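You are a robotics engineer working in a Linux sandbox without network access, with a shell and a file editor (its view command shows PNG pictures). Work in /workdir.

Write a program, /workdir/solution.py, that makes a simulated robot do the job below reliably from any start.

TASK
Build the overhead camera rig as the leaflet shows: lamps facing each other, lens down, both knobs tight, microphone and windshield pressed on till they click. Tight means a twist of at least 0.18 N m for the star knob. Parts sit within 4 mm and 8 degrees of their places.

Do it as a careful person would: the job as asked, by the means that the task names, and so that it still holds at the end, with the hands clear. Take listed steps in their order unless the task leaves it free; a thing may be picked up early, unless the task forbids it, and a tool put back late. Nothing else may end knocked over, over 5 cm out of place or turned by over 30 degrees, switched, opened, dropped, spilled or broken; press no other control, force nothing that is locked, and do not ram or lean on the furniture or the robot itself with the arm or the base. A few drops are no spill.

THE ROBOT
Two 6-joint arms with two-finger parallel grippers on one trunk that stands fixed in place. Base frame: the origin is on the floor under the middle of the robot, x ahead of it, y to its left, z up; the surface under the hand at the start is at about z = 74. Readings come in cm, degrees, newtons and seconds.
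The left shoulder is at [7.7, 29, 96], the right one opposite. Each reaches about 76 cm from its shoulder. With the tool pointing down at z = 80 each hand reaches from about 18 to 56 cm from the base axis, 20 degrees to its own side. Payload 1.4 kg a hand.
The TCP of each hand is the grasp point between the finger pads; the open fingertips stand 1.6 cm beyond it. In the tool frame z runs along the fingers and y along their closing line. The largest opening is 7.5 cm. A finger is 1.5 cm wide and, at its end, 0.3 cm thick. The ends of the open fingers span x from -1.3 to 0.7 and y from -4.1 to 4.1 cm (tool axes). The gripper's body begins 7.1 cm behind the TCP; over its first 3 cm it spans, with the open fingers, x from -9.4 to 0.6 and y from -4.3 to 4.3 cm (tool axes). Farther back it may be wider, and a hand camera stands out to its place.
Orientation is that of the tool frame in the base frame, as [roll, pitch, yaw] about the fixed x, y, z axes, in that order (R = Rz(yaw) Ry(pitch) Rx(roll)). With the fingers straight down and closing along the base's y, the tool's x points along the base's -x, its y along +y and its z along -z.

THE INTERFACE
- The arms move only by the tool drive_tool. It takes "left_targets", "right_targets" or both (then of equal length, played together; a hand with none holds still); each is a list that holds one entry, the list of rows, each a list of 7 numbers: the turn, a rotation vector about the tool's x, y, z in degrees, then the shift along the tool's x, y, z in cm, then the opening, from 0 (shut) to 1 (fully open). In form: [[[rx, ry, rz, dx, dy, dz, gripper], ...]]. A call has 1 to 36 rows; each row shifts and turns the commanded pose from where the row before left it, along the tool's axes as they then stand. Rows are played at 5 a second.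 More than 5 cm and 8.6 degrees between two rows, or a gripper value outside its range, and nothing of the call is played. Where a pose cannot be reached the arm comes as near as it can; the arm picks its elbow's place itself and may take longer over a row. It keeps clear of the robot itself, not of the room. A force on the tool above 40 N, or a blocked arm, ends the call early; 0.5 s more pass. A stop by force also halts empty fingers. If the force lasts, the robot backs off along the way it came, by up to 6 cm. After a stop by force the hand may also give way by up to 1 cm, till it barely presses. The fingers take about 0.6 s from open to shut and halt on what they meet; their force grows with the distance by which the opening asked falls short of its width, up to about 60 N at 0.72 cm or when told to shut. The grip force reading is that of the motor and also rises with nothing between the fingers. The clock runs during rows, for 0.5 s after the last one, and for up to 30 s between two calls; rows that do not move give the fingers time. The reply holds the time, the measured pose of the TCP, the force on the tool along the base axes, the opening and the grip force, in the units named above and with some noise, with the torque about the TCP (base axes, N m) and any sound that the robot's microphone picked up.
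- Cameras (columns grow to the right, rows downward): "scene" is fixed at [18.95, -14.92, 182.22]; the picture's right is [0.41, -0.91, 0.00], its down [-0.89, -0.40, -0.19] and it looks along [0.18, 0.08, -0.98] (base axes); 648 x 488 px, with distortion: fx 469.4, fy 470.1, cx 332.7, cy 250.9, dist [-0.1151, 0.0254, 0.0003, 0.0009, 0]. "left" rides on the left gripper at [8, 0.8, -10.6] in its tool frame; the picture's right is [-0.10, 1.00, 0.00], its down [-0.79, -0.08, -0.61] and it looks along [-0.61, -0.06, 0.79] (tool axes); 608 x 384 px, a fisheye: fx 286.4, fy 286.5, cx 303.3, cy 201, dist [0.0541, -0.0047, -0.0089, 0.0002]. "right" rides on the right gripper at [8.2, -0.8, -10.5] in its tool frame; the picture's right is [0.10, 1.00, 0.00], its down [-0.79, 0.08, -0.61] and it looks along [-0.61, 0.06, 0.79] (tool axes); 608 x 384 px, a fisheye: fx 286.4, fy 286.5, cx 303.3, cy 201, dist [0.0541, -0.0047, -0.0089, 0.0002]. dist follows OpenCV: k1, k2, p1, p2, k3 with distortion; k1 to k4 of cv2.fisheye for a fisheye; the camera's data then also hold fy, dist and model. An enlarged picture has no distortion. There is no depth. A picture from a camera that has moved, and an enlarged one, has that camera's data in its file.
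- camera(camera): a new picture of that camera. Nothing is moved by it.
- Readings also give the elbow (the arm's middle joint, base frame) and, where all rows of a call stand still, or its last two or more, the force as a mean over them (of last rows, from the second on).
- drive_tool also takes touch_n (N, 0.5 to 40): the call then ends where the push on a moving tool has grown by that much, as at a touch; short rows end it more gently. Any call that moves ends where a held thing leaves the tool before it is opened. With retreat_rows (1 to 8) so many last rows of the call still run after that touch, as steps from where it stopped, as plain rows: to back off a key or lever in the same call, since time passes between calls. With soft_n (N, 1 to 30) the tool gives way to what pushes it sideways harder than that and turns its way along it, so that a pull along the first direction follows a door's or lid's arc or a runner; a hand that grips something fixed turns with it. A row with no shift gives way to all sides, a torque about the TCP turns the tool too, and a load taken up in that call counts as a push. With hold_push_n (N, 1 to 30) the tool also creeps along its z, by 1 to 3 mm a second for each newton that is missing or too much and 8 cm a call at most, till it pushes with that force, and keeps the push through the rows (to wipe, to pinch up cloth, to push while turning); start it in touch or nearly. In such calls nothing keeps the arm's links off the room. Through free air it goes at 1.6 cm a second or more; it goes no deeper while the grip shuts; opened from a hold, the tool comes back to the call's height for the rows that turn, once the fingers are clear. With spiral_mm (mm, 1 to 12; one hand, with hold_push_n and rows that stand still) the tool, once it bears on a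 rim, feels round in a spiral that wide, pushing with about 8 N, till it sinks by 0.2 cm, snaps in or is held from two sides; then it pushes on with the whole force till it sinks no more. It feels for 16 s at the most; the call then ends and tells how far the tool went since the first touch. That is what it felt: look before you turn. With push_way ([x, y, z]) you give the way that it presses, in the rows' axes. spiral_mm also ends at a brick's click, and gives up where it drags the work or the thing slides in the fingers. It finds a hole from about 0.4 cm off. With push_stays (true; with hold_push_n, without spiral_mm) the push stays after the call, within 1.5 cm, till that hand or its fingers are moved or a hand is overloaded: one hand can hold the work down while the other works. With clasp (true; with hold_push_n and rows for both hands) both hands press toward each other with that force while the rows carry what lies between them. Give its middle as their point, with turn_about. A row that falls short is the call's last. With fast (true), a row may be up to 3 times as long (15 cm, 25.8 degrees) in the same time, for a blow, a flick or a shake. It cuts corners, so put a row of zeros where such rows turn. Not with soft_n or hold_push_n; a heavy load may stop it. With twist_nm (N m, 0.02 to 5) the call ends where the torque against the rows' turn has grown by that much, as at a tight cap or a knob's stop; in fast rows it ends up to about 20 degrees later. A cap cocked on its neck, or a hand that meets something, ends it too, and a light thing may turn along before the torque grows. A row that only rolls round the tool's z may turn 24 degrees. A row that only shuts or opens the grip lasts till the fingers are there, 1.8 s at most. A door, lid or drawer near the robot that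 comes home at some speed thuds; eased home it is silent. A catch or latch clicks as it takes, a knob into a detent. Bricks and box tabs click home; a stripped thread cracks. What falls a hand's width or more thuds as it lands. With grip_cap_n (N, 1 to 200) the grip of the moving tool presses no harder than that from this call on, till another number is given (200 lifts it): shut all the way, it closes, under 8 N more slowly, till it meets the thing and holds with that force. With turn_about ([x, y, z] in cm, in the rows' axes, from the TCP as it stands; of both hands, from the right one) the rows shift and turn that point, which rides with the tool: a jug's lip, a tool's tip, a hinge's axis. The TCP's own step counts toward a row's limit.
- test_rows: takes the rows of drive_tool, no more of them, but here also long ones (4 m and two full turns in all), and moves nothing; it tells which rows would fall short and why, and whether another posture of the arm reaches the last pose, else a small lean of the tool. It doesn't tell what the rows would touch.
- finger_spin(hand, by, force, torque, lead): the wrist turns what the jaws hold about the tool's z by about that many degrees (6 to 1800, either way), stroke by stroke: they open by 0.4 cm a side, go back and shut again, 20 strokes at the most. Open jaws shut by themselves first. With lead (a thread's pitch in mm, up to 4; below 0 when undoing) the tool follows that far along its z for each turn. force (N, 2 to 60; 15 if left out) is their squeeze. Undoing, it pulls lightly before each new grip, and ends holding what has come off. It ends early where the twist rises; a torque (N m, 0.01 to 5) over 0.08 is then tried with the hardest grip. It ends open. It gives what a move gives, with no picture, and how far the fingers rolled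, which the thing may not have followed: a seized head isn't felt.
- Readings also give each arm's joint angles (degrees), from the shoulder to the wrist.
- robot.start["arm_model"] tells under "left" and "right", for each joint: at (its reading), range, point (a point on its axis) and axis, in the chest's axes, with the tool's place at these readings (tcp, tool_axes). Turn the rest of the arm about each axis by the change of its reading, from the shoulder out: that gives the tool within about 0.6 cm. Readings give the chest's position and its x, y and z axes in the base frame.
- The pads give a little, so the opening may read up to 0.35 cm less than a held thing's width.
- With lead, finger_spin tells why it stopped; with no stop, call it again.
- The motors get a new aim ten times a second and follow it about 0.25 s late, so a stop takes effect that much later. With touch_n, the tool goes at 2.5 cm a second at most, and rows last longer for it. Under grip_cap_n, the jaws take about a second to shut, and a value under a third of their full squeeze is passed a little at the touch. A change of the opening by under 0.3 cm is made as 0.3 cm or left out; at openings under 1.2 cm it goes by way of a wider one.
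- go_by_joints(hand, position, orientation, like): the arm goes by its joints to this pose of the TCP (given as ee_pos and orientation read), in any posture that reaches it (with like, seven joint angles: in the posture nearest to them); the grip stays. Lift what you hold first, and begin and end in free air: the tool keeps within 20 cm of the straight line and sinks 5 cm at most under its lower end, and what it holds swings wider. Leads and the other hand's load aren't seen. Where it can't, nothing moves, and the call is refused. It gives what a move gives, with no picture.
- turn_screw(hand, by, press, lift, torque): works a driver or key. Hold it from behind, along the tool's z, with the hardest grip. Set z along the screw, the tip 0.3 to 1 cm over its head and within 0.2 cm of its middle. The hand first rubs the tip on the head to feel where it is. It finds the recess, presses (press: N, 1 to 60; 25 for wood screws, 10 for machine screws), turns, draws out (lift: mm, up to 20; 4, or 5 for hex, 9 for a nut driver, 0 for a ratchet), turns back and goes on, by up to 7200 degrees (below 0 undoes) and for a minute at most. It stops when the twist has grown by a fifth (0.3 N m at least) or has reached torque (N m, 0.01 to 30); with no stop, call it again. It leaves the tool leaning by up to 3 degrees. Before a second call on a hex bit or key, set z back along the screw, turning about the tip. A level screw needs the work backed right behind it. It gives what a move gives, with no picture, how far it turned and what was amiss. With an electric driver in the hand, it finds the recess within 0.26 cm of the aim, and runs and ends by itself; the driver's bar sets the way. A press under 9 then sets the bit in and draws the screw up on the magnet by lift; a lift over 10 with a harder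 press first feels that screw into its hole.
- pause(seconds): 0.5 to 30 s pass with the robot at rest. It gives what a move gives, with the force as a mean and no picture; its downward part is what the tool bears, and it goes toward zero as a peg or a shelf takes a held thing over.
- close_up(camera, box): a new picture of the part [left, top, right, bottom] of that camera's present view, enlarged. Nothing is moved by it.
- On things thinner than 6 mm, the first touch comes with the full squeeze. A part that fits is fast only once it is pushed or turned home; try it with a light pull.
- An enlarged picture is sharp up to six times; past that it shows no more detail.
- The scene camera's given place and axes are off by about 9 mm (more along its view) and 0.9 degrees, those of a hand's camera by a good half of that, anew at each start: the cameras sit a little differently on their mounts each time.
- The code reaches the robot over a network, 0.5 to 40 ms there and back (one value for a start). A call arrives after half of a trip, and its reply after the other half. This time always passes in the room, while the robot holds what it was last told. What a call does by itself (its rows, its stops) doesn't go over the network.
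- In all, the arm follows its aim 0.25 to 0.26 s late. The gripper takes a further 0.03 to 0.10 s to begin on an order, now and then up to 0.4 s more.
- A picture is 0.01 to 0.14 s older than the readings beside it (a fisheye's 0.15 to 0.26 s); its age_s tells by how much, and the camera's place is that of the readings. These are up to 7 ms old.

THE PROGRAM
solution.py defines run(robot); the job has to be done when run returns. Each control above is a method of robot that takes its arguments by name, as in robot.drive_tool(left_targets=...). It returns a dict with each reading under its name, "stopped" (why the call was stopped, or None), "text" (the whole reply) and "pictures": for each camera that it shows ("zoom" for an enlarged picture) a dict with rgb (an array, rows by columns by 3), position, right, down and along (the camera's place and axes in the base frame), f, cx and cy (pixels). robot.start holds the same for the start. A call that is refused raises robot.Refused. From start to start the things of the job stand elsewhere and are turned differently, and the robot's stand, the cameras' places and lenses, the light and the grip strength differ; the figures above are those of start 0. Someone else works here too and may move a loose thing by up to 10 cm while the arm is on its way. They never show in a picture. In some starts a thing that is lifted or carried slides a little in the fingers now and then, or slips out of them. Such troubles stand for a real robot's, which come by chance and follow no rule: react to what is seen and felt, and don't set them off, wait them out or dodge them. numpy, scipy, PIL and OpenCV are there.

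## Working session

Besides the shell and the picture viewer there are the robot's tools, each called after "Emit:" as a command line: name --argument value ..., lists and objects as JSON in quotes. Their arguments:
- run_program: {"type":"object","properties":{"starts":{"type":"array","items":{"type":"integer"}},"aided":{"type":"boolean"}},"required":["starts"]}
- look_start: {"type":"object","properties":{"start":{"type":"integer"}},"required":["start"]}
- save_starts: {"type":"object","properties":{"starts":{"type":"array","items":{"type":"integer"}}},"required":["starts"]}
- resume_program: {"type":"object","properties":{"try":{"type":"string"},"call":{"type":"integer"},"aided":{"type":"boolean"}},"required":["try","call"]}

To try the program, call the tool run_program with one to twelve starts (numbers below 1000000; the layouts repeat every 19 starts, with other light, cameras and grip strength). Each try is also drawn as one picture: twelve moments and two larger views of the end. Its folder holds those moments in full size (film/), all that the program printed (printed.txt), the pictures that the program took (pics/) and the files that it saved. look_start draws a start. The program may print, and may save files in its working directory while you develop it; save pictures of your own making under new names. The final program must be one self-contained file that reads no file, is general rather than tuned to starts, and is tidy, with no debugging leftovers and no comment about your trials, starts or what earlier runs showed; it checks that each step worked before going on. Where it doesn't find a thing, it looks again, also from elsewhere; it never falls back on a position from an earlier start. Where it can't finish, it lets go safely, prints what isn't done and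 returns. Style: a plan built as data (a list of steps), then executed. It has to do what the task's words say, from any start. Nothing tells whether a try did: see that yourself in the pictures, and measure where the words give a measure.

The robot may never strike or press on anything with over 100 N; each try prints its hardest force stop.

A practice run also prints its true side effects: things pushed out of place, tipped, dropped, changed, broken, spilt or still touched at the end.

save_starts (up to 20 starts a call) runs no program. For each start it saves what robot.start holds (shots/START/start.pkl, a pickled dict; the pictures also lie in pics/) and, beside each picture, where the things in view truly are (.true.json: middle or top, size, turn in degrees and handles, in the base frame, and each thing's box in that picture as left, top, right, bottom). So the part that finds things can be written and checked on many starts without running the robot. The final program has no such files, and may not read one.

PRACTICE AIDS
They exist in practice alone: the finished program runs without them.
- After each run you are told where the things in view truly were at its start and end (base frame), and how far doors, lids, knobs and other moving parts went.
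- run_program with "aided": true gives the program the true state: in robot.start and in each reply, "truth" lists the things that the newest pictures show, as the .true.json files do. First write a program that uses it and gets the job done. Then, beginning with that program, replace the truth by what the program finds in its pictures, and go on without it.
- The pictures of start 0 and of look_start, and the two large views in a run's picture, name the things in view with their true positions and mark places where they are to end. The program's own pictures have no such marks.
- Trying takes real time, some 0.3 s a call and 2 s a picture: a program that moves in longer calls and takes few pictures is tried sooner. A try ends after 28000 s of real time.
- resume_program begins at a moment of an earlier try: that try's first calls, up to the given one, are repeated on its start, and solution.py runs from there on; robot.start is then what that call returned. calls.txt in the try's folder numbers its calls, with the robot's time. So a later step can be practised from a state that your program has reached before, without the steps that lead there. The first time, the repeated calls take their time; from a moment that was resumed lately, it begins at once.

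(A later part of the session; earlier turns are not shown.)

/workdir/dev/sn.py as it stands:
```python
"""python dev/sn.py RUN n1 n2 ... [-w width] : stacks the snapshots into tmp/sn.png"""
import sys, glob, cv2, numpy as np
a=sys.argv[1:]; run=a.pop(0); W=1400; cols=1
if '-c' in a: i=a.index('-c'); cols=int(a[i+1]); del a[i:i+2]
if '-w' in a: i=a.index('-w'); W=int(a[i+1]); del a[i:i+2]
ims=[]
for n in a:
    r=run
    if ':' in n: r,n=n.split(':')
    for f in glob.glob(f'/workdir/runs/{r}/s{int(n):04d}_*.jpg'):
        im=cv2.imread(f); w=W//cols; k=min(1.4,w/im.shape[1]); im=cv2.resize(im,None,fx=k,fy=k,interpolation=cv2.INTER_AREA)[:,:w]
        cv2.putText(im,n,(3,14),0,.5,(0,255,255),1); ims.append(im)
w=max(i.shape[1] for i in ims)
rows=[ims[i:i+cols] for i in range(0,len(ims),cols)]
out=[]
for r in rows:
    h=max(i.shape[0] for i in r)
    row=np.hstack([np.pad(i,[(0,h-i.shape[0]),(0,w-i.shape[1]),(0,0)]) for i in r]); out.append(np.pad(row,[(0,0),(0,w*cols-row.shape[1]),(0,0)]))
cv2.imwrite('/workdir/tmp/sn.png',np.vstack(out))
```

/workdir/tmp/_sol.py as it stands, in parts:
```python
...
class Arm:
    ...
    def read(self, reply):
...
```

Emit:
run_program --starts '[301,304,311,305,302,303,312,313,314,315,316,317]'

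```text
start 301: the program ran to its end; ended at 1354 s after 1067 calls; force stops 0; side effects: none; picture: runs/043_start301/film.png
truly, at the start (base frame, cm): square post middle [59.2, 27.8, 83.0], turned -98.0 degrees; video lamp middle [50.0, 15.4, 78.0], turned -85.0 degrees; orange filter middle [54.9, -36.5, 77.5], turned -113.0 degrees; square post middle [58.4, 21.3, 83.0], turned -98.0 degrees; video lamp middle [51.7, -49.3, 78.0], turned -143.0 degrees; blue filter middle [57.5, -30.4, 77.5], turned -113.0 degrees; cross bar middle [30.7, -6.6, 74.5], turned 90.0 degrees; camera cradle middle [37.8, -30.4, 75.2], turned -28.0 degrees; little camera middle [51.0, 35.5, 75.9], turned 148.0 degrees; star knob middle [60.2, -8.2, 75.0], turned -133.0 degrees; star knob middle [41.9, 18.2, 75.0], turned 11.0 degrees; microphone middle [38.2, -42.4, 75.1], turned -152.0 degrees; windshield middle [39.3, -51.2, 75.5], turned -148.0 degrees; cork candle holder middle [35.0, 66.5, 75.4], turned -90.0 degrees; white candle middle [53.0, 50.8, 78.7], turned -90.0 degrees; red candle middle [53.0, 54.4, 78.7], turned -90.0 degrees
truly, at the end (base frame, cm): square post middle [48.3, -19.0, 84.0], turned -90.0 degrees; video lamp middle [40.9, 6.0, 79.6], turned -1.0 degrees; orange filter middle [40.9, 5.2, 82.6], turned -180.0 degrees; square post middle [58.0, 16.1, 82.4], turned -111.0 degrees; video lamp middle [40.9, -18.0, 79.6], turned 180.0 degrees; blue filter middle [40.9, -17.2, 82.6], turned 180.0 degrees; cross bar middle [30.7, -6.6, 74.5], turned 90.0 degrees; camera cradle middle [37.8, -30.4, 75.2], turned -28.0 degrees; little camera middle [51.0, 35.5, 75.9], turned 148.0 degrees; star knob middle [60.2, -8.2, 75.0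], turned -133.0 degrees; star knob middle [41.9, 18.2, 75.0], turned 11.0 degrees; microphone middle [53.1, -13.0, 78.6], turned -120.0 degrees; windshield middle [53.1, -13.0, 81.3], turned -104.0 degrees; white candle middle [53.0, 50.8, 78.7], turned -90.0 degrees; filter block middle [56.1, -33.4, 75.1], turned -112.0 degrees; red candle middle [53.0, 54.4, 78.7], turned -90.0 degrees
left lamp: the arm was stopped: DROPPED
left lamp: the lamp is no longer where it was
left lamp: the lamp is no longer where it was
right post: the arm was stopped: DROPPED
right post: the post is no longer where it was
left post: the left post is not found
left post: the left post is not found
left post: the left post is not found
left post: the left post is not found
left post: the post is no longer where it was
left post: the post is no longer where it was
left post: the left post is not found
left post: the left post is not found
Not done: left post, cross bar, right knob, left knob, cradle, camera

start 304: the program ran to its end; ended at 886 s after 510 calls; force stops 0; side effects: none; picture: runs/043_start304/film.png
truly, at the start (base frame, cm): square post middle [57.0, 11.4, 83.0], turned -84.0 degrees; video lamp middle [32.7, 11.2, 78.0], turned 32.0 degrees; orange filter middle [48.1, -40.7, 77.5], turned -82.0 degrees; square post middle [57.7, 4.8, 83.0], turned -84.0 degrees; video lamp middle [56.9, -16.0, 78.0], turned 56.0 degrees; blue filter middle [47.2, -34.2, 77.5], turned -82.0 degrees; cross bar middle [23.4, -6.0, 74.5], turned -83.0 degrees; camera cradle middle [25.1, -43.1, 75.2], turned 150.0 degrees; little camera middle [23.2, 28.0, 75.9], turned -18.0 degrees; star knob middle [41.3, 12.7, 75.0], turned 179.0 degrees; star knob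 middle [56.0, -3.4, 75.0], turned 31.0 degrees; microphone middle [55.0, -40.6, 75.1], turned -25.0 degrees; windshield middle [25.3, -28.1, 75.5], turned -116.0 degrees; rig base middle [41.5, -11.0, 76.7], turned -90.0 degrees; filter block middle [47.8, -37.4, 75.1], turned -82.0 degrees; post block middle [57.4, 8.1, 75.4], turned -84.0 degrees
truly, at the end (base frame, cm): square post middle [57.0, 11.4, 83.0], turned -84.0 degrees; video lamp middle [36.5, -47.2, 78.0], turned -88.0 degrees; orange filter middle [48.1, -40.7, 77.5], turned -82.0 degrees; square post middle [57.7, 4.8, 83.0], turned -84.0 degrees; video lamp middle [53.6, -8.4, 76.2], turned 29.0 degrees; blue filter middle [47.1, -34.2, 77.5], turned -82.0 degrees; cross bar middle [23.4, -6.0, 74.5], turned -83.0 degrees; camera cradle middle [25.1, -43.1, 75.2], turned 150.0 degrees; little camera middle [23.2, 28.0, 75.9], turned -18.0 degrees; star knob middle [41.3, 12.7, 75.0], turned 179.0 degrees; star knob middle [56.0, -3.4, 75.0], turned 31.0 degrees; microphone middle [48.1, -18.0, 78.6], turned -174.0 degrees; windshield middle [48.1, -18.0, 81.3], turned -71.0 degrees; white candle middle [48.0, 45.8, 78.7], turned -90.0 degrees; filter block middle [47.8, -37.4, 75.1], turned -82.0 degrees; red candle middle [48.0, 49.4, 78.7], turned -90.0 degrees
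microphone: the arm was stopped: DROPPED
right lamp: the arm was stopped: DROPPED
right lamp: the lamp is no longer where it was
right lamp: the lamp is no longer where it was
right lamp: the lamp is no longer where it was
right lamp: the right lamp is out of reach
right lamp: the lamp is no longer where it was
right lamp: there is no free way for the arm
right lamp: there is no free way for the arm
Not done: right lamp, left lamp, blue filter, orange filter, right post, left post, cross bar, right knob, left knob, cradle, camera

start 311: the program ran to its end; ended at 1705 s after 1219 calls; force stops 0; side effects: none; picture: runs/043_start311/film.png
truly, at the start (base frame, cm): square post middle [51.3, 17.9, 83.0], turned -99.0 degrees; video lamp middle [39.0, 20.7, 78.0], turned -152.0 degrees; orange filter middle [50.0, -38.9, 77.5], turned -90.0 degrees; square post middle [50.3, 11.4, 83.0], turned -99.0 degrees; video lamp middle [59.1, -14.4, 78.0], turned -99.0 degrees; blue filter middle [49.9, -32.3, 77.5], turned -90.0 degrees; cross bar middle [25.5, -9.8, 74.5], turned -100.0 degrees; camera cradle middle [25.1, -34.8, 75.2], turned 122.0 degrees; little camera middle [27.7, 29.0, 75.9], turned -168.0 degrees; star knob middle [50.2, 26.4, 75.0], turned -58.0 degrees; star knob middle [59.8, 3.6, 75.0], turned -135.0 degrees; microphone middle [33.9, -34.0, 75.1], turned -167.0 degrees; windshield middle [35.7, -43.3, 75.5], turned 105.0 degrees; rig base middle [41.5, -11.0, 76.7], turned -90.0 degrees; post block middle [50.8, 14.6, 75.4], turned -99.0 degrees; filter block middle [50.1, -35.6, 75.1], turned -90.0 degrees
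truly, at the end (base frame, cm): square post middle [43.3, 2.0, 84.0], turned -91.0 degrees; video lamp middle [35.9, 1.0, 79.6], turned 0.0 degrees; orange filter middle [35.9, 0.2, 82.6], turned 1.0 degrees; square post middle [43.3, -24.0, 84.0], turned -91.0 degrees; video lamp middle [35.9, -23.0, 79.6], turned -179.0 degrees; blue filter middle [35.9, -22.2, 82.6], turned -178.0 degrees; cross bar middle [43.2, -11.0, 91.1], turned 90.0 degrees; camera cradle middle [43.3, -10.9, 91.8], turned 91.0 degrees; little camera middle [43.3, -10.9, 92.9], turned 91.0 degrees; star knob middle [43.3, 2.0, 92.6], turned -36.0 degrees; star knob middle [43.3, -24.0, 92.6], turned -40.0 degrees; microphone middle [48.1, -18.0, 78.6], turned -152.0 degrees; windshield middle [48.1, -18.0, 81.3], turned -47.0 degrees; white candle middle [48.0, 45.8, 78.7], turned -90.0 degrees; red candle middle [48.0, 49.4, 78.7], turned -90.0 degrees; filter block middle [49.7, -35.6, 75.1], turned -88.0 degrees
windshield: the arm was stopped: DROPPED
right lamp: the arm was stopped: DROPPED
blue filter: the arm was stopped: DROPPED
right knob: the arm was stopped: DROPPED
cradle: the arm was stopped: DROPPED
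The rig is built.

start 305: the program ran to its end; ended at 553 s after 386 calls; force stops 0; side effects: none; picture: runs/043_start305/film.png
truly, at the start (base frame, cm): square post middle [46.8, 28.6, 83.0], turned -80.0 degrees; video lamp middle [29.9, 10.1, 78.0], turned 59.0 degrees; orange filter middle [52.2, -36.5, 77.5], turned -99.0 degrees; square post middle [48.0, 22.1, 83.0], turned -80.0 degrees; video lamp middle [35.8, -33.8, 78.0], turned 171.0 degrees; blue filter middle [53.3, -29.9, 77.5], turned -99.0 degrees; cross bar middle [28.8, -11.7, 74.5], turned 107.0 degrees; camera cradle middle [62.0, -26.1, 75.2], turned -170.0 degrees; little camera middle [60.5, 16.8, 75.9], turned 9.0 degrees; star knob middle [32.8, 25.3, 75.0], turned 110.0 degrees; star knob middle [35.7, 31.7, 75.0], turned -144.0 degrees; microphone middle [28.7, -34.7, 75.1], turned 74.0 degrees; windshield middle [42.6, -36.6, 75.5], turned -9.0 degrees; post block middle [47.4, 25.3, 75.4], turned -80.0 degrees; rig base middle [46.5, -6.0, 76.7], turned -90.0 degrees; filter block middle [52.9, -33.2, 75.1], turned -99.0 degrees
truly, at the end (base frame, cm): square post middle [46.8, 28.6, 83.0], turned -80.0 degrees; video lamp middle [29.9, 10.1, 78.0], turned 59.0 degrees; orange filter middle [52.2, -36.5, 77.5], turned -99.0 degrees; square post middle [48.0, 22.1, 83.0], turned -80.0 degrees; video lamp middle [35.8, -33.8, 78.0], turned 171.0 degrees; blue filter middle [53.3, -29.9, 77.5], turned -99.0 degrees; cross bar middle [28.8, -11.7, 74.5], turned 107.0 degrees; camera cradle middle [62.0, -26.1, 75.2], turned -170.0 degrees; little camera middle [60.5, 16.8, 75.9], turned 9.0 degrees; star knob middle [32.8, 25.3, 75.0], turned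 110.0 degrees; star knob middle [35.7, 31.7, 75.0], turned -144.0 degrees; microphone middle [44.4, -19.4, 78.5], turned -99.0 degrees; windshield middle [42.6, -36.6, 75.5], turned -9.0 degrees; post block middle [47.4, 25.3, 75.4], turned -80.0 degrees; filter block middle [52.9, -33.2, 75.1], turned -99.0 degrees; white candle middle [53.0, 50.8, 78.7], turned -90.0 degrees
microphone: the arm was stopped: DROPPED
microphone: the microphone is no longer where it was
microphone: the microphone is no longer where it was
microphone: the microphone is no longer where it was
microphone: the microphone is no longer where it was
microphone: the microphone is no longer where it was
microphone: the microphone is no longer where it was
microphone: the microphone is no longer where it was
Not done: microphone, windshield, right lamp, left lamp, blue filter, orange filter, right post, left post, cross bar, right knob, left knob, cradle, camera

start 302: the program ran to its end; ended at 594 s after 402 calls; force stops 0; side effects: none; picture: runs/043_start302/film.png
truly, at the start (base frame, cm): square post middle [55.5, 22.9, 83.0], turned -117.0 degrees; video lamp middle [38.1, 19.9, 78.0], turned -24.0 degrees; orange filter middle [55.5, -33.3, 77.5], turned -86.0 degrees; square post middle [52.5, 17.0, 83.0], turned -117.0 degrees; video lamp middle [77.3, -28.5, 78.0], turned -99.0 degrees; blue filter middle [55.0, -26.7, 77.5], turned -86.0 degrees; cross bar middle [35.5, -15.9, 74.5], turned 79.0 degrees; camera cradle middle [37.0, -39.3, 75.2], turned 32.0 degrees; little camera middle [60.2, 33.2, 75.9], turned -16.0 degrees; star knob middle [38.2, 11.8, 75.0], turned 101.0 degrees; star knob middle [66.0, -5.7, 75.0], turned -80.0 degrees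; microphone middle [46.0, -31.8, 75.1], turned -40.0 degrees; post block middle [54.0, 19.9, 75.4], turned -117.0 degrees; filter block middle [55.4, -30.0, 75.1], turned -86.0 degrees; rig base middle [51.5, -6.0, 76.7], turned -90.0 degrees
truly, at the end (base frame, cm): square post middle [55.5, 22.9, 83.0], turned -117.0 degrees; video lamp middle [38.1, 19.9, 78.0], turned -24.0 degrees; orange filter middle [55.5, -33.3, 77.5], turned -86.0 degrees; square post middle [52.5, 17.0, 83.0], turned -117.0 degrees; video lamp middle [77.3, -28.5, 78.0], turned -99.0 degrees; blue filter middle [55.0, -26.7, 77.5], turned -86.0 degrees; cross bar middle [35.5, -15.9, 74.5], turned 79.0 degrees; camera cradle middle [37.0, -39.3, 75.2], turned 32.0 degrees; little camera middle [60.2, 33.2, 75.9], turned -16.0 degrees; star knob middle [38.2, 11.8, 75.0], turned 101.0 degrees; star knob middle [66.0, -5.7, 75.0], turned -80.0 degrees; microphone middle [36.5, 0.1, 75.6], turned 33.0 degrees; windshield middle [66.2, -21.0, 75.5], turned -49.0 degrees; filter block middle [55.4, -30.0, 75.1], turned -86.0 degrees; post block middle [54.0, 19.9, 75.4], turned -117.0 degrees; white candle middle [58.0, 50.8, 78.7], turned -90.0 degrees
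microphone: the arm was stopped: DROPPED
microphone: the microphone is no longer where it was
microphone: the microphone is no longer where it was
microphone: the microphone is no longer where it was
microphone: the microphone is no longer where it was
microphone: the microphone is out of reach
microphone: the microphone is no longer where it was
microphone: the microphone is no longer where it was
Not done: microphone, windshield, right lamp, left lamp, blue filter, orange filter, right post, left post, cross bar, right knob, left knob, cradle, camera

start 303: the program ran to its end; ended at 1122 s after 716 calls; force stops 0; side effects: rig lamp l on the floor; picture: runs/043_start303/film.png
truly, at the start (base frame, cm): square post middle [54.6, 17.7, 83.0], turned -70.0 degrees; video lamp middle [36.4, 17.4, 78.0], turned -2.0 degrees; orange filter middle [54.4, -38.8, 77.5], turned -101.0 degrees; square post middle [56.8, 11.5, 83.0], turned -70.0 degrees; video lamp middle [71.3, -18.3, 78.0], turned -33.0 degrees; blue filter middle [55.7, -32.3, 77.5], turned -101.0 degrees; cross bar middle [42.3, -4.6, 74.5], turned -93.0 degrees; camera cradle middle [51.7, -47.7, 75.2], turned -84.0 degrees; little camera middle [53.0, 34.2, 75.9], turned -77.0 degrees; star knob middle [47.7, 24.9, 75.0], turned 85.0 degrees; star knob middle [47.3, 19.4, 75.0], turned -96.0 degrees; microphone middle [43.2, -34.6, 75.1], turned -78.0 degrees; windshield middle [70.4, -28.8, 75.5], turned -34.0 degrees; post block middle [55.7, 14.6, 75.4], turned -70.0 degrees; filter block middle [55.2, -35.6, 75.1], turned -101.0 degrees; white candle middle [63.0, 45.8, 78.7], turned -90.0 degrees
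truly, at the end (base frame, cm): square post middle [54.6, 17.7, 83.0], turned -70.0 degrees; video lamp middle [6.0, 88.8, 1.6], turned -4.0 degrees; orange filter middle [54.4, -38.8, 77.5], turned -101.0 degrees; square post middle [56.8, 11.5, 83.0], turned -70.0 degrees; video lamp middle [39.1, -38.1, 78.0], turned -150.0 degrees; blue filter middle [55.7, -32.3, 77.5], turned -101.0 degrees; cross bar middle [42.3, -4.6, 74.5], turned -93.0 degrees; camera cradle middle [51.7, -47.7, 75.2], turned -84.0 degrees; little camera middle [53.0, 34.2, 75.9], turned -77.0 degrees; star knob middle [47.7, 24.9, 75.0], turned 85.0 degrees; star knob middle [48.6, 19.4, 75.0], turned -76.0 degrees; microphone middle [63.1, -18.0, 78.6], turned -126.0 degrees; windshield middle [63.1, -18.0, 81.3], turned -159.0 degrees; filter block middle [55.2, -35.6, 75.1], turned -101.0 degrees; post block middle [55.7, 14.6, 75.4], turned -70.0 degrees; white candle middle [63.0, 45.8, 78.7], turned -90.0 degrees
right lamp: the arm was stopped: DROPPED
right lamp: the lamp cannot be put there as it is held
left lamp: the arm was stopped: DROPPED
left lamp: the lamp is no longer where it was
left lamp: the fingers missed the lamp
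left lamp: the lamp is no longer where it was
left lamp: no hold is found for the left lamp
left lamp: the arm was stopped: stopped in row 5 (left hand): the held thing left the tool; the commanded pose is now the measured one
left lamp: there is no free way for the arm
left lamp: the lamp cannot be put there as it is held
Not done: left lamp, blue filter, orange filter, right post, left post, cross bar, right knob, left knob, cradle, camera

start 312: the program ran to its end; ended at 1550 s after 1109 calls; force stops 0; side effects: none; picture: runs/043_start312/film.png
truly, at the start (base frame, cm): square post middle [48.2, 22.4, 83.0], turned -80.0 degrees; video lamp middle [34.0, 10.3, 78.0], turned 3.0 degrees; orange filter middle [49.3, -42.8, 77.5], turned -97.0 degrees; square post middle [49.3, 15.9, 83.0], turned -80.0 degrees; video lamp middle [56.8, -36.2, 78.0], turned -74.0 degrees; blue filter middle [50.1, -36.3, 77.5], turned -97.0 degrees; cross bar middle [30.7, -13.9, 74.5], turned 86.0 degrees; camera cradle middle [40.7, -34.7, 75.2], turned -133.0 degrees; little camera middle [73.0, 16.8, 75.9], turned 51.0 degrees; star knob middle [34.6, 36.1, 75.0], turned -85.0 degrees; star knob middle [38.1, 20.8, 75.0], turned 3.0 degrees; microphone middle [59.7, -15.8, 75.1], turned -113.0 degrees; windshield middle [41.1, -49.2, 75.5], turned 62.0 degrees; rig base middle [46.5, -11.0, 76.7], turned -90.0 degrees; post block middle [48.8, 19.2, 75.4], turned -80.0 degrees; filter block middle [49.8, -39.6, 75.1], turned -97.0 degrees
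truly, at the end (base frame, cm): square post middle [48.3, 2.0, 84.0], turned -91.0 degrees; video lamp middle [40.9, 1.0, 79.6], turned 0.0 degrees; orange filter middle [40.9, 0.2, 82.6], turned 1.0 degrees; square post middle [48.3, -24.0, 84.0], turned -1.0 degrees; video lamp middle [40.9, -23.0, 79.6], turned -179.0 degrees; blue filter middle [40.9, -22.2, 82.6], turned 1.0 degrees; cross bar middle [48.3, -11.0, 91.1], turned 90.0 degrees; camera cradle middle [48.3, -11.0, 91.8], turned -90.0 degrees; little camera middle [48.3, -11.1, 92.9], turned 91.0 degrees; star knob middle [48.3, 2.0, 92.6], turned 143.0 degrees; star knob middle [48.3, -24.0, 92.6], turned -63.0 degrees; microphone middle [53.1, -18.0, 78.6], turned 141.0 degrees; windshield middle [53.1, -18.0, 81.3], turned -101.0 degrees; filter block middle [49.8, -39.6, 75.1], turned -97.0 degrees; white candle middle [53.0, 45.8, 78.7], turned -90.0 degrees; post block middle [48.5, 18.8, 75.4], turned -80.0 degrees
windshield: the arm was stopped: DROPPED
right lamp: the arm was stopped: DROPPED
left lamp: the arm was stopped: DROPPED
cross bar: the arm was stopped: DROPPED
The rig is built.

start 313: the program ran to its end; ended at 1501 s after 1160 calls; force stops 0; side effects: rig filter block on the floor; picture: runs/043_start313/film.png
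truly, at the start (base frame, cm): square post middle [45.4, 33.5, 83.0], turned -97.0 degrees; video lamp middle [37.1, 42.4, 78.0], turned 86.0 degrees; orange filter middle [39.7, -28.7, 77.5], turned -124.0 degrees; square post middle [44.5, 27.0, 83.0], turned -97.0 degrees; video lamp middle [61.6, 0.1, 78.0], turned -11.0 degrees; blue filter middle [43.3, -23.2, 77.5], turned -124.0 degrees; cross bar middle [30.1, 15.7, 74.5], turned -89.0 degrees; camera cradle middle [30.7, -40.4, 75.2], turned -142.0 degrees; little camera middle [53.6, 29.1, 75.9], turned 81.0 degrees; star knob middle [62.2, 10.7, 75.0], turned 121.0 degrees; star knob middle [31.2, 35.2, 75.0], turned 8.0 degrees; microphone middle [30.8, -24.8, 75.1], turned 142.0 degrees; windshield middle [61.9, -8.7, 75.5], turned 176.0 degrees; post block middle [44.9, 30.2, 75.4], turned -97.0 degrees; rig base middle [46.5, -1.0, 76.7], turned -90.0 degrees; filter block middle [41.6, -26.0, 75.1], turned -124.0 degrees
truly, at the end (base frame, cm): square post middle [45.4, 33.5, 83.0], turned -97.0 degrees; video lamp middle [40.9, 11.0, 79.6], turned 0.0 degrees; orange filter middle [57.9, -28.8, 74.1], turned 15.0 degrees; square post middle [44.5, 27.0, 83.0], turned -97.0 degrees; video lamp middle [40.9, -13.0, 79.6], turned 179.0 degrees; blue filter middle [40.9, -12.2, 82.6], turned -1.0 degrees; cross bar middle [30.1, 15.7, 74.5], turned -89.0 degrees; camera cradle middle [30.2, -40.5, 75.2], turned -140.0 degrees; little camera middle [53.6, 29.1, 75.9], turned 81.0 degrees; star knob middle [62.2, 10.7, 75.0], turned 121.0 degrees; star knob middle [31.3, 35.2, 75.0], turned 8.0 degrees; microphone middle [53.1, -8.0, 78.6], turned -119.0 degrees; windshield middle [53.1, -8.0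, 81.3], turned 89.0 degrees; post block middle [44.9, 30.2, 75.4], turned -97.0 degrees; white candle middle [53.0, 55.8, 78.7], turned -90.0 degrees; red candle middle [53.0, 59.4, 78.7], turned -90.0 degrees
windshield: the arm was stopped: DROPPED
left lamp: the arm was stopped: DROPPED
left lamp: the lamp is no longer where it was
blue filter: the arm was stopped: DROPPED
blue filter: the hand has met something
blue filter: the blue filter cannot be put there as it is held
blue filter: the blue filter cannot be put there as it is held
orange filter: the orange filter is no longer where it was
orange filter: the orange filter is out of reach
orange filter: the orange filter is out of reach
orange filter: the orange filter is out of reach
orange filter: the orange filter is no longer where it was
orange filter: the orange filter is out of reach
orange filter: the orange filter is out of reach
orange filter: the orange filter is no longer where it was
Not done: orange filter, right post, left post, cross bar, right knob, left knob, cradle, camera

start 314: the program ran to its end; ended at 1607 s after 1124 calls; force stops 0; side effects: none; picture: runs/043_start314/film.png
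truly, at the start (base frame, cm): square post middle [52.2, 23.6, 83.0], turned -102.0 degrees; video lamp middle [34.8, 33.6, 78.0], turned -102.0 degrees; orange filter middle [53.3, -40.6, 77.5], turned -84.0 degrees; square post middle [50.9, 17.1, 83.0], turned -102.0 degrees; video lamp middle [41.1, -38.0, 78.0], turned -169.0 degrees; blue filter middle [52.6, -34.0, 77.5], turned -84.0 degrees; cross bar middle [29.1, -20.9, 74.5], turned -90.0 degrees; camera cradle middle [41.4, -47.9, 75.2], turned -163.0 degrees; little camera middle [29.9, 21.6, 75.9], turned 156.0 degrees; star knob middle [31.9, 2.4, 75.0], turned 177.0 degrees; star knob middle [38.4, 13.4, 75.0], turned -111.0 degrees; microphone middle [62.0, -42.4, 75.1], turned 160.0 degrees; windshield middle [34.3, -39.8, 75.5], turned 173.0 degrees; post block middle [51.6, 20.3, 75.4], turned -102.0 degrees; rig base middle [46.5, -11.0, 76.7], turned -90.0 degrees; filter block middle [53.1, -37.3, 75.1], turned -84.0 degrees
truly, at the end (base frame, cm): square post middle [48.3, 2.0, 84.0], turned 88.0 degrees; video lamp middle [40.9, 1.0, 79.6], turned 0.0 degrees; orange filter middle [40.9, 0.2, 82.6], turned 0.0 degrees; square post middle [48.3, -24.0, 84.0], turned -92.0 degrees; video lamp middle [40.9, -23.0, 79.6], turned 180.0 degrees; blue filter middle [40.9, -22.2, 82.6], turned 1.0 degrees; cross bar middle [48.3, -11.1, 91.1], turned 90.0 degrees; camera cradle middle [48.3, -11.0, 91.8], turned 90.0 degrees; little camera middle [48.3, -11.0, 92.9], turned 90.0 degrees; star knob middle [48.3, -24.0, 92.6], turned 56.0 degrees; star knob middle [48.3, 2.0, 92.6], turned -139.0 degrees; microphone middle [53.1, -18.0, 78.6], turned -73.0 degrees; windshield middle [53.1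, -18.0, 81.3], turned -113.0 degrees; white candle middle [53.0, 45.8, 78.7], turned -90.0 degrees; filter block middle [53.2, -37.3, 75.1], turned -83.0 degrees; red candle middle [53.0, 49.4, 78.7], turned -90.0 degrees
left post: the arm was stopped: DROPPED
left post: the post has shifted
The rig is built.

start 315: the program ran to its end; ended at 1723 s after 1221 calls; force stops 0; side effects: none; picture: runs/043_start315/film.png
truly, at the start (base frame, cm): square post middle [64.3, 27.3, 83.0], turned -106.0 degrees; video lamp middle [40.1, 20.2, 78.0], turned -154.0 degrees; orange filter middle [53.7, -41.0, 77.5], turned -102.0 degrees; square post middle [62.5, 21.0, 83.0], turned -106.0 degrees; video lamp middle [37.3, -20.6, 78.0], turned -36.0 degrees; blue filter middle [55.1, -34.5, 77.5], turned -102.0 degrees; cross bar middle [33.7, -0.2, 74.5], turned -92.0 degrees; camera cradle middle [45.8, -37.7, 75.2], turned -91.0 degrees; little camera middle [34.9, 36.9, 75.9], turned 61.0 degrees; star knob middle [31.5, 22.5, 75.0], turned 133.0 degrees; star knob middle [66.0, 8.0, 75.0], turned 143.0 degrees; microphone middle [63.5, -28.0, 75.1], turned -155.0 degrees; windshield middle [44.1, -28.5, 75.5], turned 125.0 degrees; rig base middle [51.5, -6.0, 76.7], turned -90.0 degrees; filter block middle [54.6, -37.8, 75.1], turned -102.0 degrees; post block middle [63.4, 24.2, 75.4], turned -106.0 degrees
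truly, at the end (base frame, cm): square post middle [53.3, 7.0, 84.0], turned -91.0 degrees; video lamp middle [45.9, 6.0, 79.6], turned -1.0 degrees; orange filter middle [45.9, 5.2, 82.6], turned 0.0 degrees; square post middle [53.3, -19.0, 84.0], turned 178.0 degrees; video lamp middle [45.9, -18.0, 79.6], turned -179.0 degrees; blue filter middle [45.9, -17.2, 82.6], turned -179.0 degrees; cross bar middle [53.2, -6.0, 91.1], turned -90.0 degrees; camera cradle middle [53.3, -6.0, 91.8], turned -90.0 degrees; little camera middle [53.4, -5.9, 92.9], turned -90.0 degrees; star knob middle [53.3, 7.0, 92.6], turned -156.0 degrees; star knob middle [53.3, -19.0, 92.6], turned -50.0 degrees; microphone middle [58.1, -13.0, 78.6], turned -139.0 degrees; windshield middle [58.1, -13.0, 81.3], turned -18.0 degrees; filter block middle [54.2, -37.7, 75.1], turned -102.0 degrees; white candle middle [58.0, 50.8, 78.7], turned -90.0 degrees; red candle middle [58.0, 54.4, 78.7], turned -90.0 degrees
windshield: the arm was stopped: DROPPED
right lamp: the arm was stopped: DROPPED
right lamp: the hand has met something
left lamp: the arm was stopped: DROPPED
left lamp: the arm was stopped: stopped in row 7 (left hand): the held thing left the tool; the commanded pose is now the measured one
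The rig is built.

start 316: the program ran to its end; ended at 1415 s after 1026 calls; force stops 0; side effects: none; picture: runs/043_start316/film.png
truly, at the start (base frame, cm): square post middle [44.1, 19.6, 83.0], turned -68.0 degrees; video lamp middle [30.2, 7.2, 78.0], turned -55.0 degrees; orange filter middle [50.9, -42.6, 77.5], turned -101.0 degrees; square post middle [46.6, 13.5, 83.0], turned -68.0 degrees; video lamp middle [34.7, -51.0, 78.0], turned -58.0 degrees; blue filter middle [52.2, -36.1, 77.5], turned -101.0 degrees; cross bar middle [27.5, -18.9, 74.5], turned -88.0 degrees; camera cradle middle [41.0, -37.4, 75.2], turned 71.0 degrees; little camera middle [50.5, 27.6, 75.9], turned -91.0 degrees; star knob middle [31.8, 14.4, 75.0], turned 105.0 degrees; star knob middle [32.3, 21.8, 75.0], turned 130.0 degrees; microphone middle [27.6, -41.6, 75.1], turned -166.0 degrees; windshield middle [63.5, -25.5, 75.5], turned -113.0 degrees; post block middle [45.3, 16.6, 75.4], turned -68.0 degrees; rig base middle [46.5, -11.0, 76.7], turned -90.0 degrees; white candle middle [53.0, 45.8, 78.7], turned -90.0 degrees
truly, at the end (base frame, cm): square post middle [44.1, 19.6, 83.0], turned -68.0 degrees; video lamp middle [40.9, 1.0, 79.6], turned -2.0 degrees; orange filter middle [65.2, -11.3, 74.1], turned 101.0 degrees; square post middle [46.6, 13.5, 83.0], turned -68.0 degrees; video lamp middle [40.9, -23.0, 79.6], turned 180.0 degrees; blue filter middle [40.9, -22.2, 82.6], turned 0.0 degrees; cross bar middle [27.5, -18.9, 74.5], turned -88.0 degrees; camera cradle middle [41.0, -37.4, 75.2], turned 71.0 degrees; little camera middle [50.5, 27.6, 75.9], turned -91.0 degrees; star knob middle [31.8, 14.4, 75.0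], turned 105.0 degrees; star knob middle [32.3, 21.8, 75.0], turned 130.0 degrees; microphone middle [53.1, -18.0, 78.6], turned 5.0 degrees; windshield middle [53.1, -18.0, 81.3], turned -119.0 degrees; filter block middle [46.2, -17.6, 77.3], turned -32.0 degrees; white candle middle [53.1, 45.8, 78.7], turned -90.0 degrees; post block middle [45.3, 16.6, 75.4], turned -68.0 degrees
microphone: the arm was stopped: DROPPED
windshield: the arm was stopped: DROPPED
left lamp: the arm was stopped: DROPPED
left lamp: the lamp is no longer where it was
orange filter: the arm was stopped: DROPPED
orange filter: the orange filter is out of reach
orange filter: the hand has met something
orange filter: the orange filter is not seen in the hand
orange filter: the orange filter is not seen in the hand
orange filter: the orange filter is out of reach
orange filter: the orange filter is no longer where it was
orange filter: the orange filter is no longer where it was
Not done: orange filter, right post, left post, cross bar, right knob, left knob, cradle, camera

start 317: the program ran to its end; ended at 2231 s after 1458 calls; force stops 0; side effects: none; picture: runs/043_start317/film.png
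truly, at the start (base frame, cm): square post middle [45.8, 25.0, 83.0], turned -63.0 degrees; video lamp middle [55.8, 40.0, 78.0], turned 96.0 degrees; orange filter middle [53.9, -33.6, 77.5], turned -84.0 degrees; square post middle [48.9, 19.1, 83.0], turned -63.0 degrees; video lamp middle [61.8, -30.6, 78.0], turned -163.0 degrees; blue filter middle [53.2, -27.0, 77.5], turned -84.0 degrees; cross bar middle [30.7, -11.1, 74.5], turned -88.0 degrees; camera cradle middle [37.7, -37.3, 75.2], turned 175.0 degrees; little camera middle [28.6, 14.5, 75.9], turned 116.0 degrees; star knob middle [63.8, -6.0, 75.0], turned 13.0 degrees; star knob middle [60.3, 2.2, 75.0], turned -67.0 degrees; microphone middle [43.5, -30.2, 75.1], turned -144.0 degrees; windshield middle [41.0, -44.2, 75.5], turned 34.0 degrees; post block middle [47.4, 22.1, 75.4], turned -63.0 degrees; rig base middle [46.5, -6.0, 76.7], turned -90.0 degrees; filter block middle [53.7, -30.3, 75.1], turned -84.0 degrees
truly, at the end (base frame, cm): square post middle [48.3, 7.0, 84.0], turned -90.0 degrees; video lamp middle [40.9, -18.0, 79.6], turned 179.0 degrees; orange filter middle [40.9, 5.2, 82.6], turned 2.0 degrees; square post middle [48.3, -19.0, 84.0], turned -2.0 degrees; video lamp middle [40.9, 6.0, 79.6], turned 1.0 degrees; blue filter middle [40.9, -17.2, 82.6], turned 0.0 degrees; cross bar middle [48.2, -6.0, 91.1], turned 90.0 degrees; camera cradle middle [41.6, -38.4, 75.2], turned -176.0 degrees; little camera middle [28.6, 14.5, 75.9], turned 116.0 degrees; star knob middle [48.3, -19.0, 92.6], turned 10.0 degrees; star knob middle [51.4, 5.2, 76.6], turned -50.0 degrees; microphone middle [53.1, -13.0, 78.6], turned 142.0 degrees; windshield middle [53.1, -13.0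, 81.3], turned -120.0 degrees; post block middle [50.0, 21.0, 75.4], turned -61.0 degrees; filter block middle [54.1, -30.3, 75.1], turned -79.0 degrees; white candle middle [53.0, 50.8, 78.7], turned -90.0 degrees
right lamp: the arm was stopped: DROPPED
right lamp: the lamp is no longer where it was
right lamp: there is no free way for the arm
right lamp: the lamp cannot be put there as it is held
left lamp: the lamp is no longer where it was
left lamp: the fingers missed the lamp
blue filter: the arm was stopped: DROPPED
blue filter: the hand has met something
right post: the arm was stopped: DROPPED
right post: the hand has met something
left knob: the arm was stopped: DROPPED
left knob: the left knob is out of reach
left knob: the star knob is no longer where it was
left knob: the left knob is out of reach
left knob: the star knob is no longer where it was
left knob: the left knob is out of reach
left knob: the star knob is no longer where it was
left knob: the star knob is no longer where it was
Not done: left knob, cradle, camera
```

```bash
cd /workdir && for r in 305 302; do echo "== $r"; grep -n "DROP " runs/043_start$r/log.txt; awk '{n=substr($1,2)+0} n>=66&&n<=190' runs/043_start$r/log.txt | grep -E "microphone|MISHAP" | sed -E 's/^\[([0-9]+) [0-9]+s\] */\1 /; s/ +/ /g; s/\[ /[/g; s/ \]/]/g; s/([ \[-])0\./\1./g; s/microphone/mic/; s/ (left|right) \[.*//' | cut -c1-110 | awk '!/score/ || ++k[$1]<4' | head -34; done
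```

```text
== 305
68:[71 82s] DROP microphone [ 43.15 -17.36  86.52]
66 measure mic [.76 .62] .76 moved [-.01 -.07 .03 .07 .01 .01]
71 DROP mic [43.15 -17.36 86.52]
73 MISHAP the arm was stopped: DROPPED
114 mic [42.1 -19.1] score .75 support .41
114 mic [45. -17.6] score .64 support .29
114 mic [76.9 -27.6] score .64 support .12
114 mic [42.09 -19.09] .3
117 measure mic [.44 .81] .28 moved [-.05 -.11 .4 -8.41 .03 -1.03]
119 measure mic [.42 .82] .29 moved [-.05 -.19 .39 -11.76 .01 -1.45]
119 MISHAP the mic is no longer where it was
158 mic [47.3 -18.3] score .78 support .38
158 mic [82.2 -28.5] score .66 support .13
158 mic [81. -29.3] score .60 support .15
158 mic [42.29 -21.17] .18
161 measure mic [.35 .87] .22 moved [-.01 .32 .05 5.03 -.01 .62]
163 measure mic [.32 .87] .27 moved [-.02 .51 .17 11.24 -.06 1.38]
163 MISHAP the mic is no longer where it was
== 302
70:[69 83s] DROP microphone [31.99  5.98 81.64]
69 DROP mic [31.99 5.98 81.64]
71 MISHAP the arm was stopped: DROPPED
112 mic [35.5 -.6] score .77 support .41
112 mic [80.8 -26.5] score .68 support .29
112 mic [33.9 3.6] score .61 support .46
112 mic [35.47 -.56] .32
115 measure mic [.5 .72] .35 moved [-.56 .83 4.65 163.42 -. 19.89]
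117 measure mic [.5 .71] .27 moved [-.57 .83 4.63 163.42 -. 19.92]
122 measure mic [.37 .81] .36 moved [.05 -.1 -.5 .89 -.05 .11]
124 measure mic [.35 .79] .35 moved [.01 -.15 -.19 -2.45 .03 -.3]
124 MISHAP the mic is no longer where it was
163 mic [35.1 -.] score .76 support .36
163 mic [78.6 -26.6] score .61 support .58
163 mic [33.9 3.7] score .61 support .39
163 mic [78.63 -26.61] .35
167 measure mic [.33 .85] .33 moved [-3.61 -.99 1.5 -18.24 95.73 16.14]
169 measure mic [.41 .86] .41 moved [-1.71 1.44 1.5 19.29 95.58 -17.07]
169 MISHAP the mic is no longer where it was
```

```bash
cd /workdir && python dev/sn.py 043_start305 117 && cp tmp/sn.png tmp/a.png && python dev/sn.py 043_start302 115 && python -c "
import cv2,numpy as np
a,b=cv2.imread('tmp/a.png'),cv2.imread('tmp/sn.png'); w=min(a.shape[1],b.shape[1]); 
cv2.imwrite('tmp/sn.png',np.vstack([cv2.resize(i,None,fx=1100/i.shape[1],fy=1100/i.shape[1],interpolation=cv2.INTER_AREA)[:,:1099] for i in (a,b)]))"
```

```text
(no output)
```

View /workdir/tmp/sn.png

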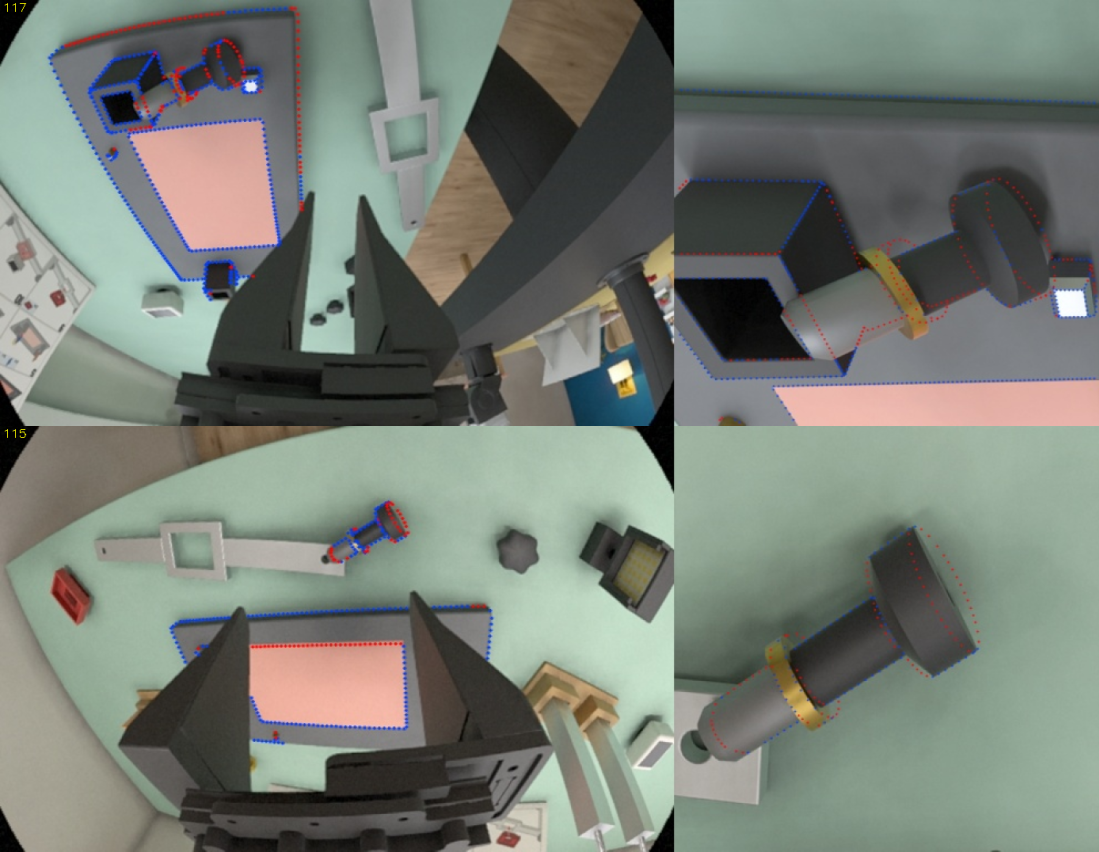

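```bash
cd /workdir && cat > dev/br <<'EOF'
#!/bin/bash
# dev/br RUN FROM TO PATTERN : brief log
awk -v a=$2 -v b=$3 '{n=substr($1,2)+0} n>=a&&n<=b' /workdir/runs/$1/log.txt | grep -E "$4|MISHAP|DROP | leg |shut|blocked" | grep -v twin | sed -E 's/^\[([0-9]+) [0-9]+s\] */\1 /; s/ +/ /g; s/\[ /[/g; s/ \]/]/g; s/([ \[-])0\./\1./g; s/ (left|right) \[.*//' | cut -c1-${W:-120} | awk '!/score/ || ++k[$1]<3'
EOF
chmod +x dev/br; grep -h "DROP " runs/043_start{303,304,313,316,317}/log.txt; echo 303; dev/br 043_start303 300 716 "lamp" | head -70
```

```text
[207 256s] DROP lamp [ 70.49 -18.66  78.28]
[320 392s] DROP lamp [40.61 12.48 81.6 ]
[71 78s] DROP microphone [ 52.23 -41.43  77.63]
[228 270s] DROP lamp [ 54.57 -17.47  83.03]
[109 136s] DROP windshield [60.41 -9.42 77.68]
[302 370s] DROP lamp [31.09 38.12 92.49]
[500 629s] DROP blue filter [ 41.3  -23.68  80.3 ]
[73 86s] DROP microphone [ 24.56 -41.63  81.03]
[184 227s] DROP windshield [ 63.03 -28.39  77.64]
[336 406s] DROP lamp [33.93  4.43 81.6 ]
[634 858s] DROP orange filter [ 48.51 -14.89  90.17]
[151 182s] DROP lamp [ 45.36 -20.13  86.08]
[544 894s] DROP blue filter [ 45.94 -23.26  86.8 ]
[765 1142s] DROP post [48.7  18.5  85.87]
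[1120 1701s] DROP star knob [52.23  4.36 95.24]
303
304 measure lamp [.88 .89] .82 moved [.01 -.04 -.03 -.07 .34 .52]
304 == left lamp
308 measure lamp [.93 .82] .7 moved [.4 -.11 .01 -.37 .19 .45]
308 leg right 2.78 width 5.0 lean 34.9 35.0 hold [-. .43 5.53] via None
315 measure lamp [.92 .64] .74 moved [-.37 -.17 -. -.05 .03 -.21]
318 shut 4.95 for 5.0
320 DROP lamp [40.61 12.48 81.6]
322 MISHAP the arm was stopped: DROPPED
363 lamp [38.5 10.4] score .84 support .49
363 lamp [40.2 -1.3] score .65 support .47
363 lamp [38.52 10.42] .41
366 measure lamp [.48 .9] .37 moved [-.11 -.01 .05 .1 2.07 .1]
368 measure lamp [.5 .9] .44 moved [.53 -. .06 -.03 -2.84 -.13]
368 leg right 12.88 width 5.0 lean 45.51 50.0 hold [. -.71 5.46] via [38. -48. 74.]
373 measure lamp [.26 .81] .17 moved [.03 .06 -1.12 .03 3.72 .22]
375 measure lamp [.35 .82] .24 moved [.63 .05 -1.08 .03 3.52 .16]
375 MISHAP the lamp is no longer where it was
410 lamp [37.2 12.7] score .88 support .56
410 lamp [42.2 5.1] score .65 support .23
410 lamp [37.19 12.73] .3
413 measure lamp [.66 .88] .65 moved [.05 .01 -.34 .23 -1.2 -.11]
413 leg left 10.4 width 3.4 lean 3.0 90.0 hold [-. -.4 1.] via [45.16 49.64 75.37]
417 measure lamp [.53 .83] .37 moved [-.04 -.02 .37 .02 3.37 .23]
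419 measure lamp [.54 .81] .35 moved [-.1 -.01 .02 .04 .56 .09]
423 shut 4.78 for 3.4
425 MISHAP the fingers missed the lamp
428 measure lamp [.9 .88] .64 moved [.6 .01 -.2 -.02 -3.99 -.23]
428 leg right 10.59 width 3.4 lean 22.96 70.0 hold [. -.38 1.55] via [39.64 -45.16 75.37]
433 measure lamp [.91 .49] .78 moved [.17 .01 -.16 -.06 .16 -.08]
436 shut 3.33 for 3.4
440 measure lamp [.89 .] .89 moved [.01 -.25 .04 -.26 .26 -.25]
449 measure lamp [.45 .76] .27 moved [.4 .01 .01 . 2.67 -1.88]
451 measure lamp [.78 .77] .73 moved [.28 -.54 -.02 -38.25 2.76 -.84]
451 leg right 5.88 width 5.0 lean 13.26 80.0 hold [-. -.81 5.27] via [36.27 17. 74.83]
455 measure lamp [.93 .] .76 moved [-.14 -.02 .27 .05 -.24 -.06]
457 shut 4.95 for 5.0
463 measure lamp [.91 .8] .83 moved [.04 .02 -.09 .06 -.52 -.34]
474 measure lamp [.21 .84] .12 moved [.4 -.3 -.17 . -.92 1.55]
476 measure lamp [.31 .84] .26 moved [.1 3.38 1. 28.97 -9.2 34.29]
476 MISHAP the lamp is no longer where it was
515 lamp [38.7 17.7] score .93 support .70
515 lamp [38.71 17.66] .65
518 measure lamp [.94 .76] .57 moved [-.26 -.02 .18 . .35 -.01]
518 leg left 10.69 width 3.4 lean 6.53 100.0 hold [-. -.39 .93] via [45.16 49.64 75.37]
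522 measure lamp [.89 .85] .89 moved [.31 .01 -.22 .04 -.54 -.04]
525 shut 3.33 for 3.4
529 measure lamp [.79 .79] .77 moved [.08 -.2 -.15 1.2 1.11 -.52]
537 measure lamp [.32 .72] .16 moved [-.11 -.47 -.68 -.05 -1.09 .75]
539 measure lamp [.86 .71] .86 moved [-.04 -.3 .33 -38.24 -.3 .08]
539 leg left 10.33 width 5.0 lean 16.76 110.0 hold [-. -.81 5.06] via [45.16 49.64 75.37]
543 measure lamp [.91 .7] .82 moved [-.06 .01 -.18 .02 -.13 -.01]
548 shut 4.93 for 5.0
552 measure lamp [.75 .75] .74 moved [.23 .26 -.38 -.05 -1.06 -.52]
560 measure lamp [.24 .71] .21 moved [-.12 -.03 -.05 -.01 -.19 .15]
562 measure lamp [.88 .74] .88 moved [-.12 -.57 -.07 -38.22 -.1 .03]
562 leg left 9.83 width 5.0 lean 16.78 110.0 hold [-. -.81 5.06] via [45.16 49.64 75.37]
566 measure lamp [.91 .68] .9 moved [-.01 .01 -.14 -.03 -.15 -.02]
571 shut 4.95 for 5.0
575 measure lamp [.81 .73] .81 moved [.05 -.07 -.27 .53 .57 -.22]
583 measure lamp [.29 .71] .2 moved [-.09 -.37 -.53 -.07 -.85 .6]
585 measure lamp [.87 .72] .87 moved [.03 -.2 .47 -38.24 -.2 .05]
585 leg left 10.48 width 5.0 lean 21.76 115.0 hold [-. -.8 5.03] via [36.36 -25.16 75.37]
589 measure lamp [.9 .73] .9 moved [-.11 .01 -.19 .03 -.09 .]
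594 shut 4.93 for 5.0
601 measure lamp [.9 .79] .66 moved [.08 .04 -.28 -.32 .36 -.02]
607 MISHAP no hold is found for the left lamp
612 measure lamp [.29 .56] .21 moved [-.09 .41 .58 -. .63 -.47]
614 measure lamp [.81 .56] .68 moved [-.21 .2 1.05 -38.28 -.91 .27]
614 leg right 8.98 width 5.0 lean 33.28 60.0 hold [-. -.86 5.4] via [38. 18. 74.]
618 measure lamp [.93 .83] .91 moved [-.08 . -.12 -.07 .48 -.01]
```

```bash
cd /workdir && cat > tmp/tw.py <<'EOF'
import re,glob,sys
import numpy as np
for kind in ('lamp','star knob','post'):
    R=[]
    for f in sorted(glob.glob(f'/workdir/runs/{sys.argv[1]}_*/log.txt')):
        L=open(f).read().split('\n')
        for i,l in enumerate(L):
            if 'twin '+kind in l and 'measure' in L[i+1]:
                v=[float(x) for x in l.split('[')[-1].strip(' ]').split()]
                R.append((v[3],f.split('/')[3][9:],l.split()[0][1:],v[0],v[1]))
    R.sort(); r=np.array([x[0] for x in R])
    print(kind,len(R),np.percentile(r,[10,50,75]).round(2),[x for x in R if x[0]>.85])
EOF
python tmp/tw.py 043
```

```text
lamp 145 [0.23 0.46 0.58] [(0.86, '301', '210', 0.91, 0.63), (0.86, '317', '478', 0.66, 0.52), (0.88, '316', '382', 0.79, 0.46), (0.93, '304', '312', 0.49, 0.47), (0.98, '304', '224', 0.97, 0.6), (1.03, '304', '220', 0.92, 0.58), (1.32, '301', '278', 0.32, 0.4)]
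star knob 39 [0.2  0.55 0.7 ] [(0.88, '311', '784', 0.8, 0.53), (0.92, '317', '1457', 0.44, 0.37), (0.94, '317', '1213', 0.32, 0.29), (1.05, '311', '801', 0.39, 0.31), (1.06, '317', '1455', 0.39, 0.33), (1.1, '311', '778', 0.34, 0.3)]
post 16 [0.82 0.94 0.97] [(0.86, '314', '507', 0.4, 0.35), (0.88, '301', '946', 0.36, 0.31), (0.89, '314', '503', 0.39, 0.34), (0.9, '317', '833', 0.86, 0.76), (0.92, '301', '944', 0.35, 0.31), (0.93, '301', '659', 0.34, 0.33), (0.95, '301', '990', 0.4, 0.39), (0.95, '314', '525', 0.63, 0.58), (0.96, '314', '531', 0.84, 0.87), (0.97, '301', '657', 0.32, 0.29), (0.98, '314', '573', 0.68, 0.64), (1.03, '314', '495', 0.57, 0.55), (1.03, '314', '529', 0.69, 0.7), (1.03, '314', '577', 0.81, 0.86)]
```

```bash
cd /workdir && dev/br 043_start314 440 600 "post" | head -30; python dev/sn.py 043_start314 529 531 577 && python -c "
import cv2
a=cv2.imread('tmp/sn.png'); cv2.imwrite('tmp/sn.png',cv2.resize(a,None,fx=1200/a.shape[1],fy=1200/a.shape[1],interpolation=cv2.INTER_AREA))"
```

```text
442 measure post [.91 .91 .84] .91 moved [.02 .02 .05 .16 .18 -.]
444 shut 1.92 for 2
446 DROP post [50.78 17.18 88.25]
448 MISHAP the arm was stopped: DROPPED
489 post [49.4 16.9] score 1.00 support .15
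489 post [50.9 23.5] score 1.00 support .08
489 post [45.62 17.4] .32
495 measure post [.69 .81] .26 moved [-.01 -.26 -.07 .27 -.01 .09]
495 leg left 9.17 width 2 lean .24 90.0 hold [.8 . 7.5] via [38. 25.6 75.]
503 measure post [.59 .9] .17 moved [.01 .19 .32 -.82 .19 .]
507 measure post [.57 .9] .18 moved [.01 -.07 .06 -1.16 .2 -.]
511 shut 1.92 for 2
516 measure post [.59 .] .25 moved [.52 -.03 .05 .3 -8.52 -.39]
525 measure post [.63 .82] .23 moved [. .09 -.51 .17 .03 -.08]
525 leg left 4.21 width 2 lean 34.97 55.0 hold [-.94 . 7.73] via None
529 measure post [.61 .] .24 moved [.01 -.07 -.71 -.1 .06 .]
531 measure post [.77 .] .46 moved [1.49 .18 -1.78 .2 -.2 -.02]
531 MISHAP the post has shifted
573 measure post [.7 .81] .58 moved [-. .19 .33 .2 -.04 .1]
573 leg left 4.19 width 2 lean 10.27 80.0 hold [-.91 . 12.07] via None
577 measure post [.73 .] .64 moved [-.01 .72 .56 .35 -.19 .01]
582 shut 1.92 for 2
588 measure post [.87 .91] .51 moved [.58 -.18 -.95 -.46 -.61 .31]
593 measure post [.9 .91] .84 moved [.07 -.01 .03 -.05 -.04 -.11]
```

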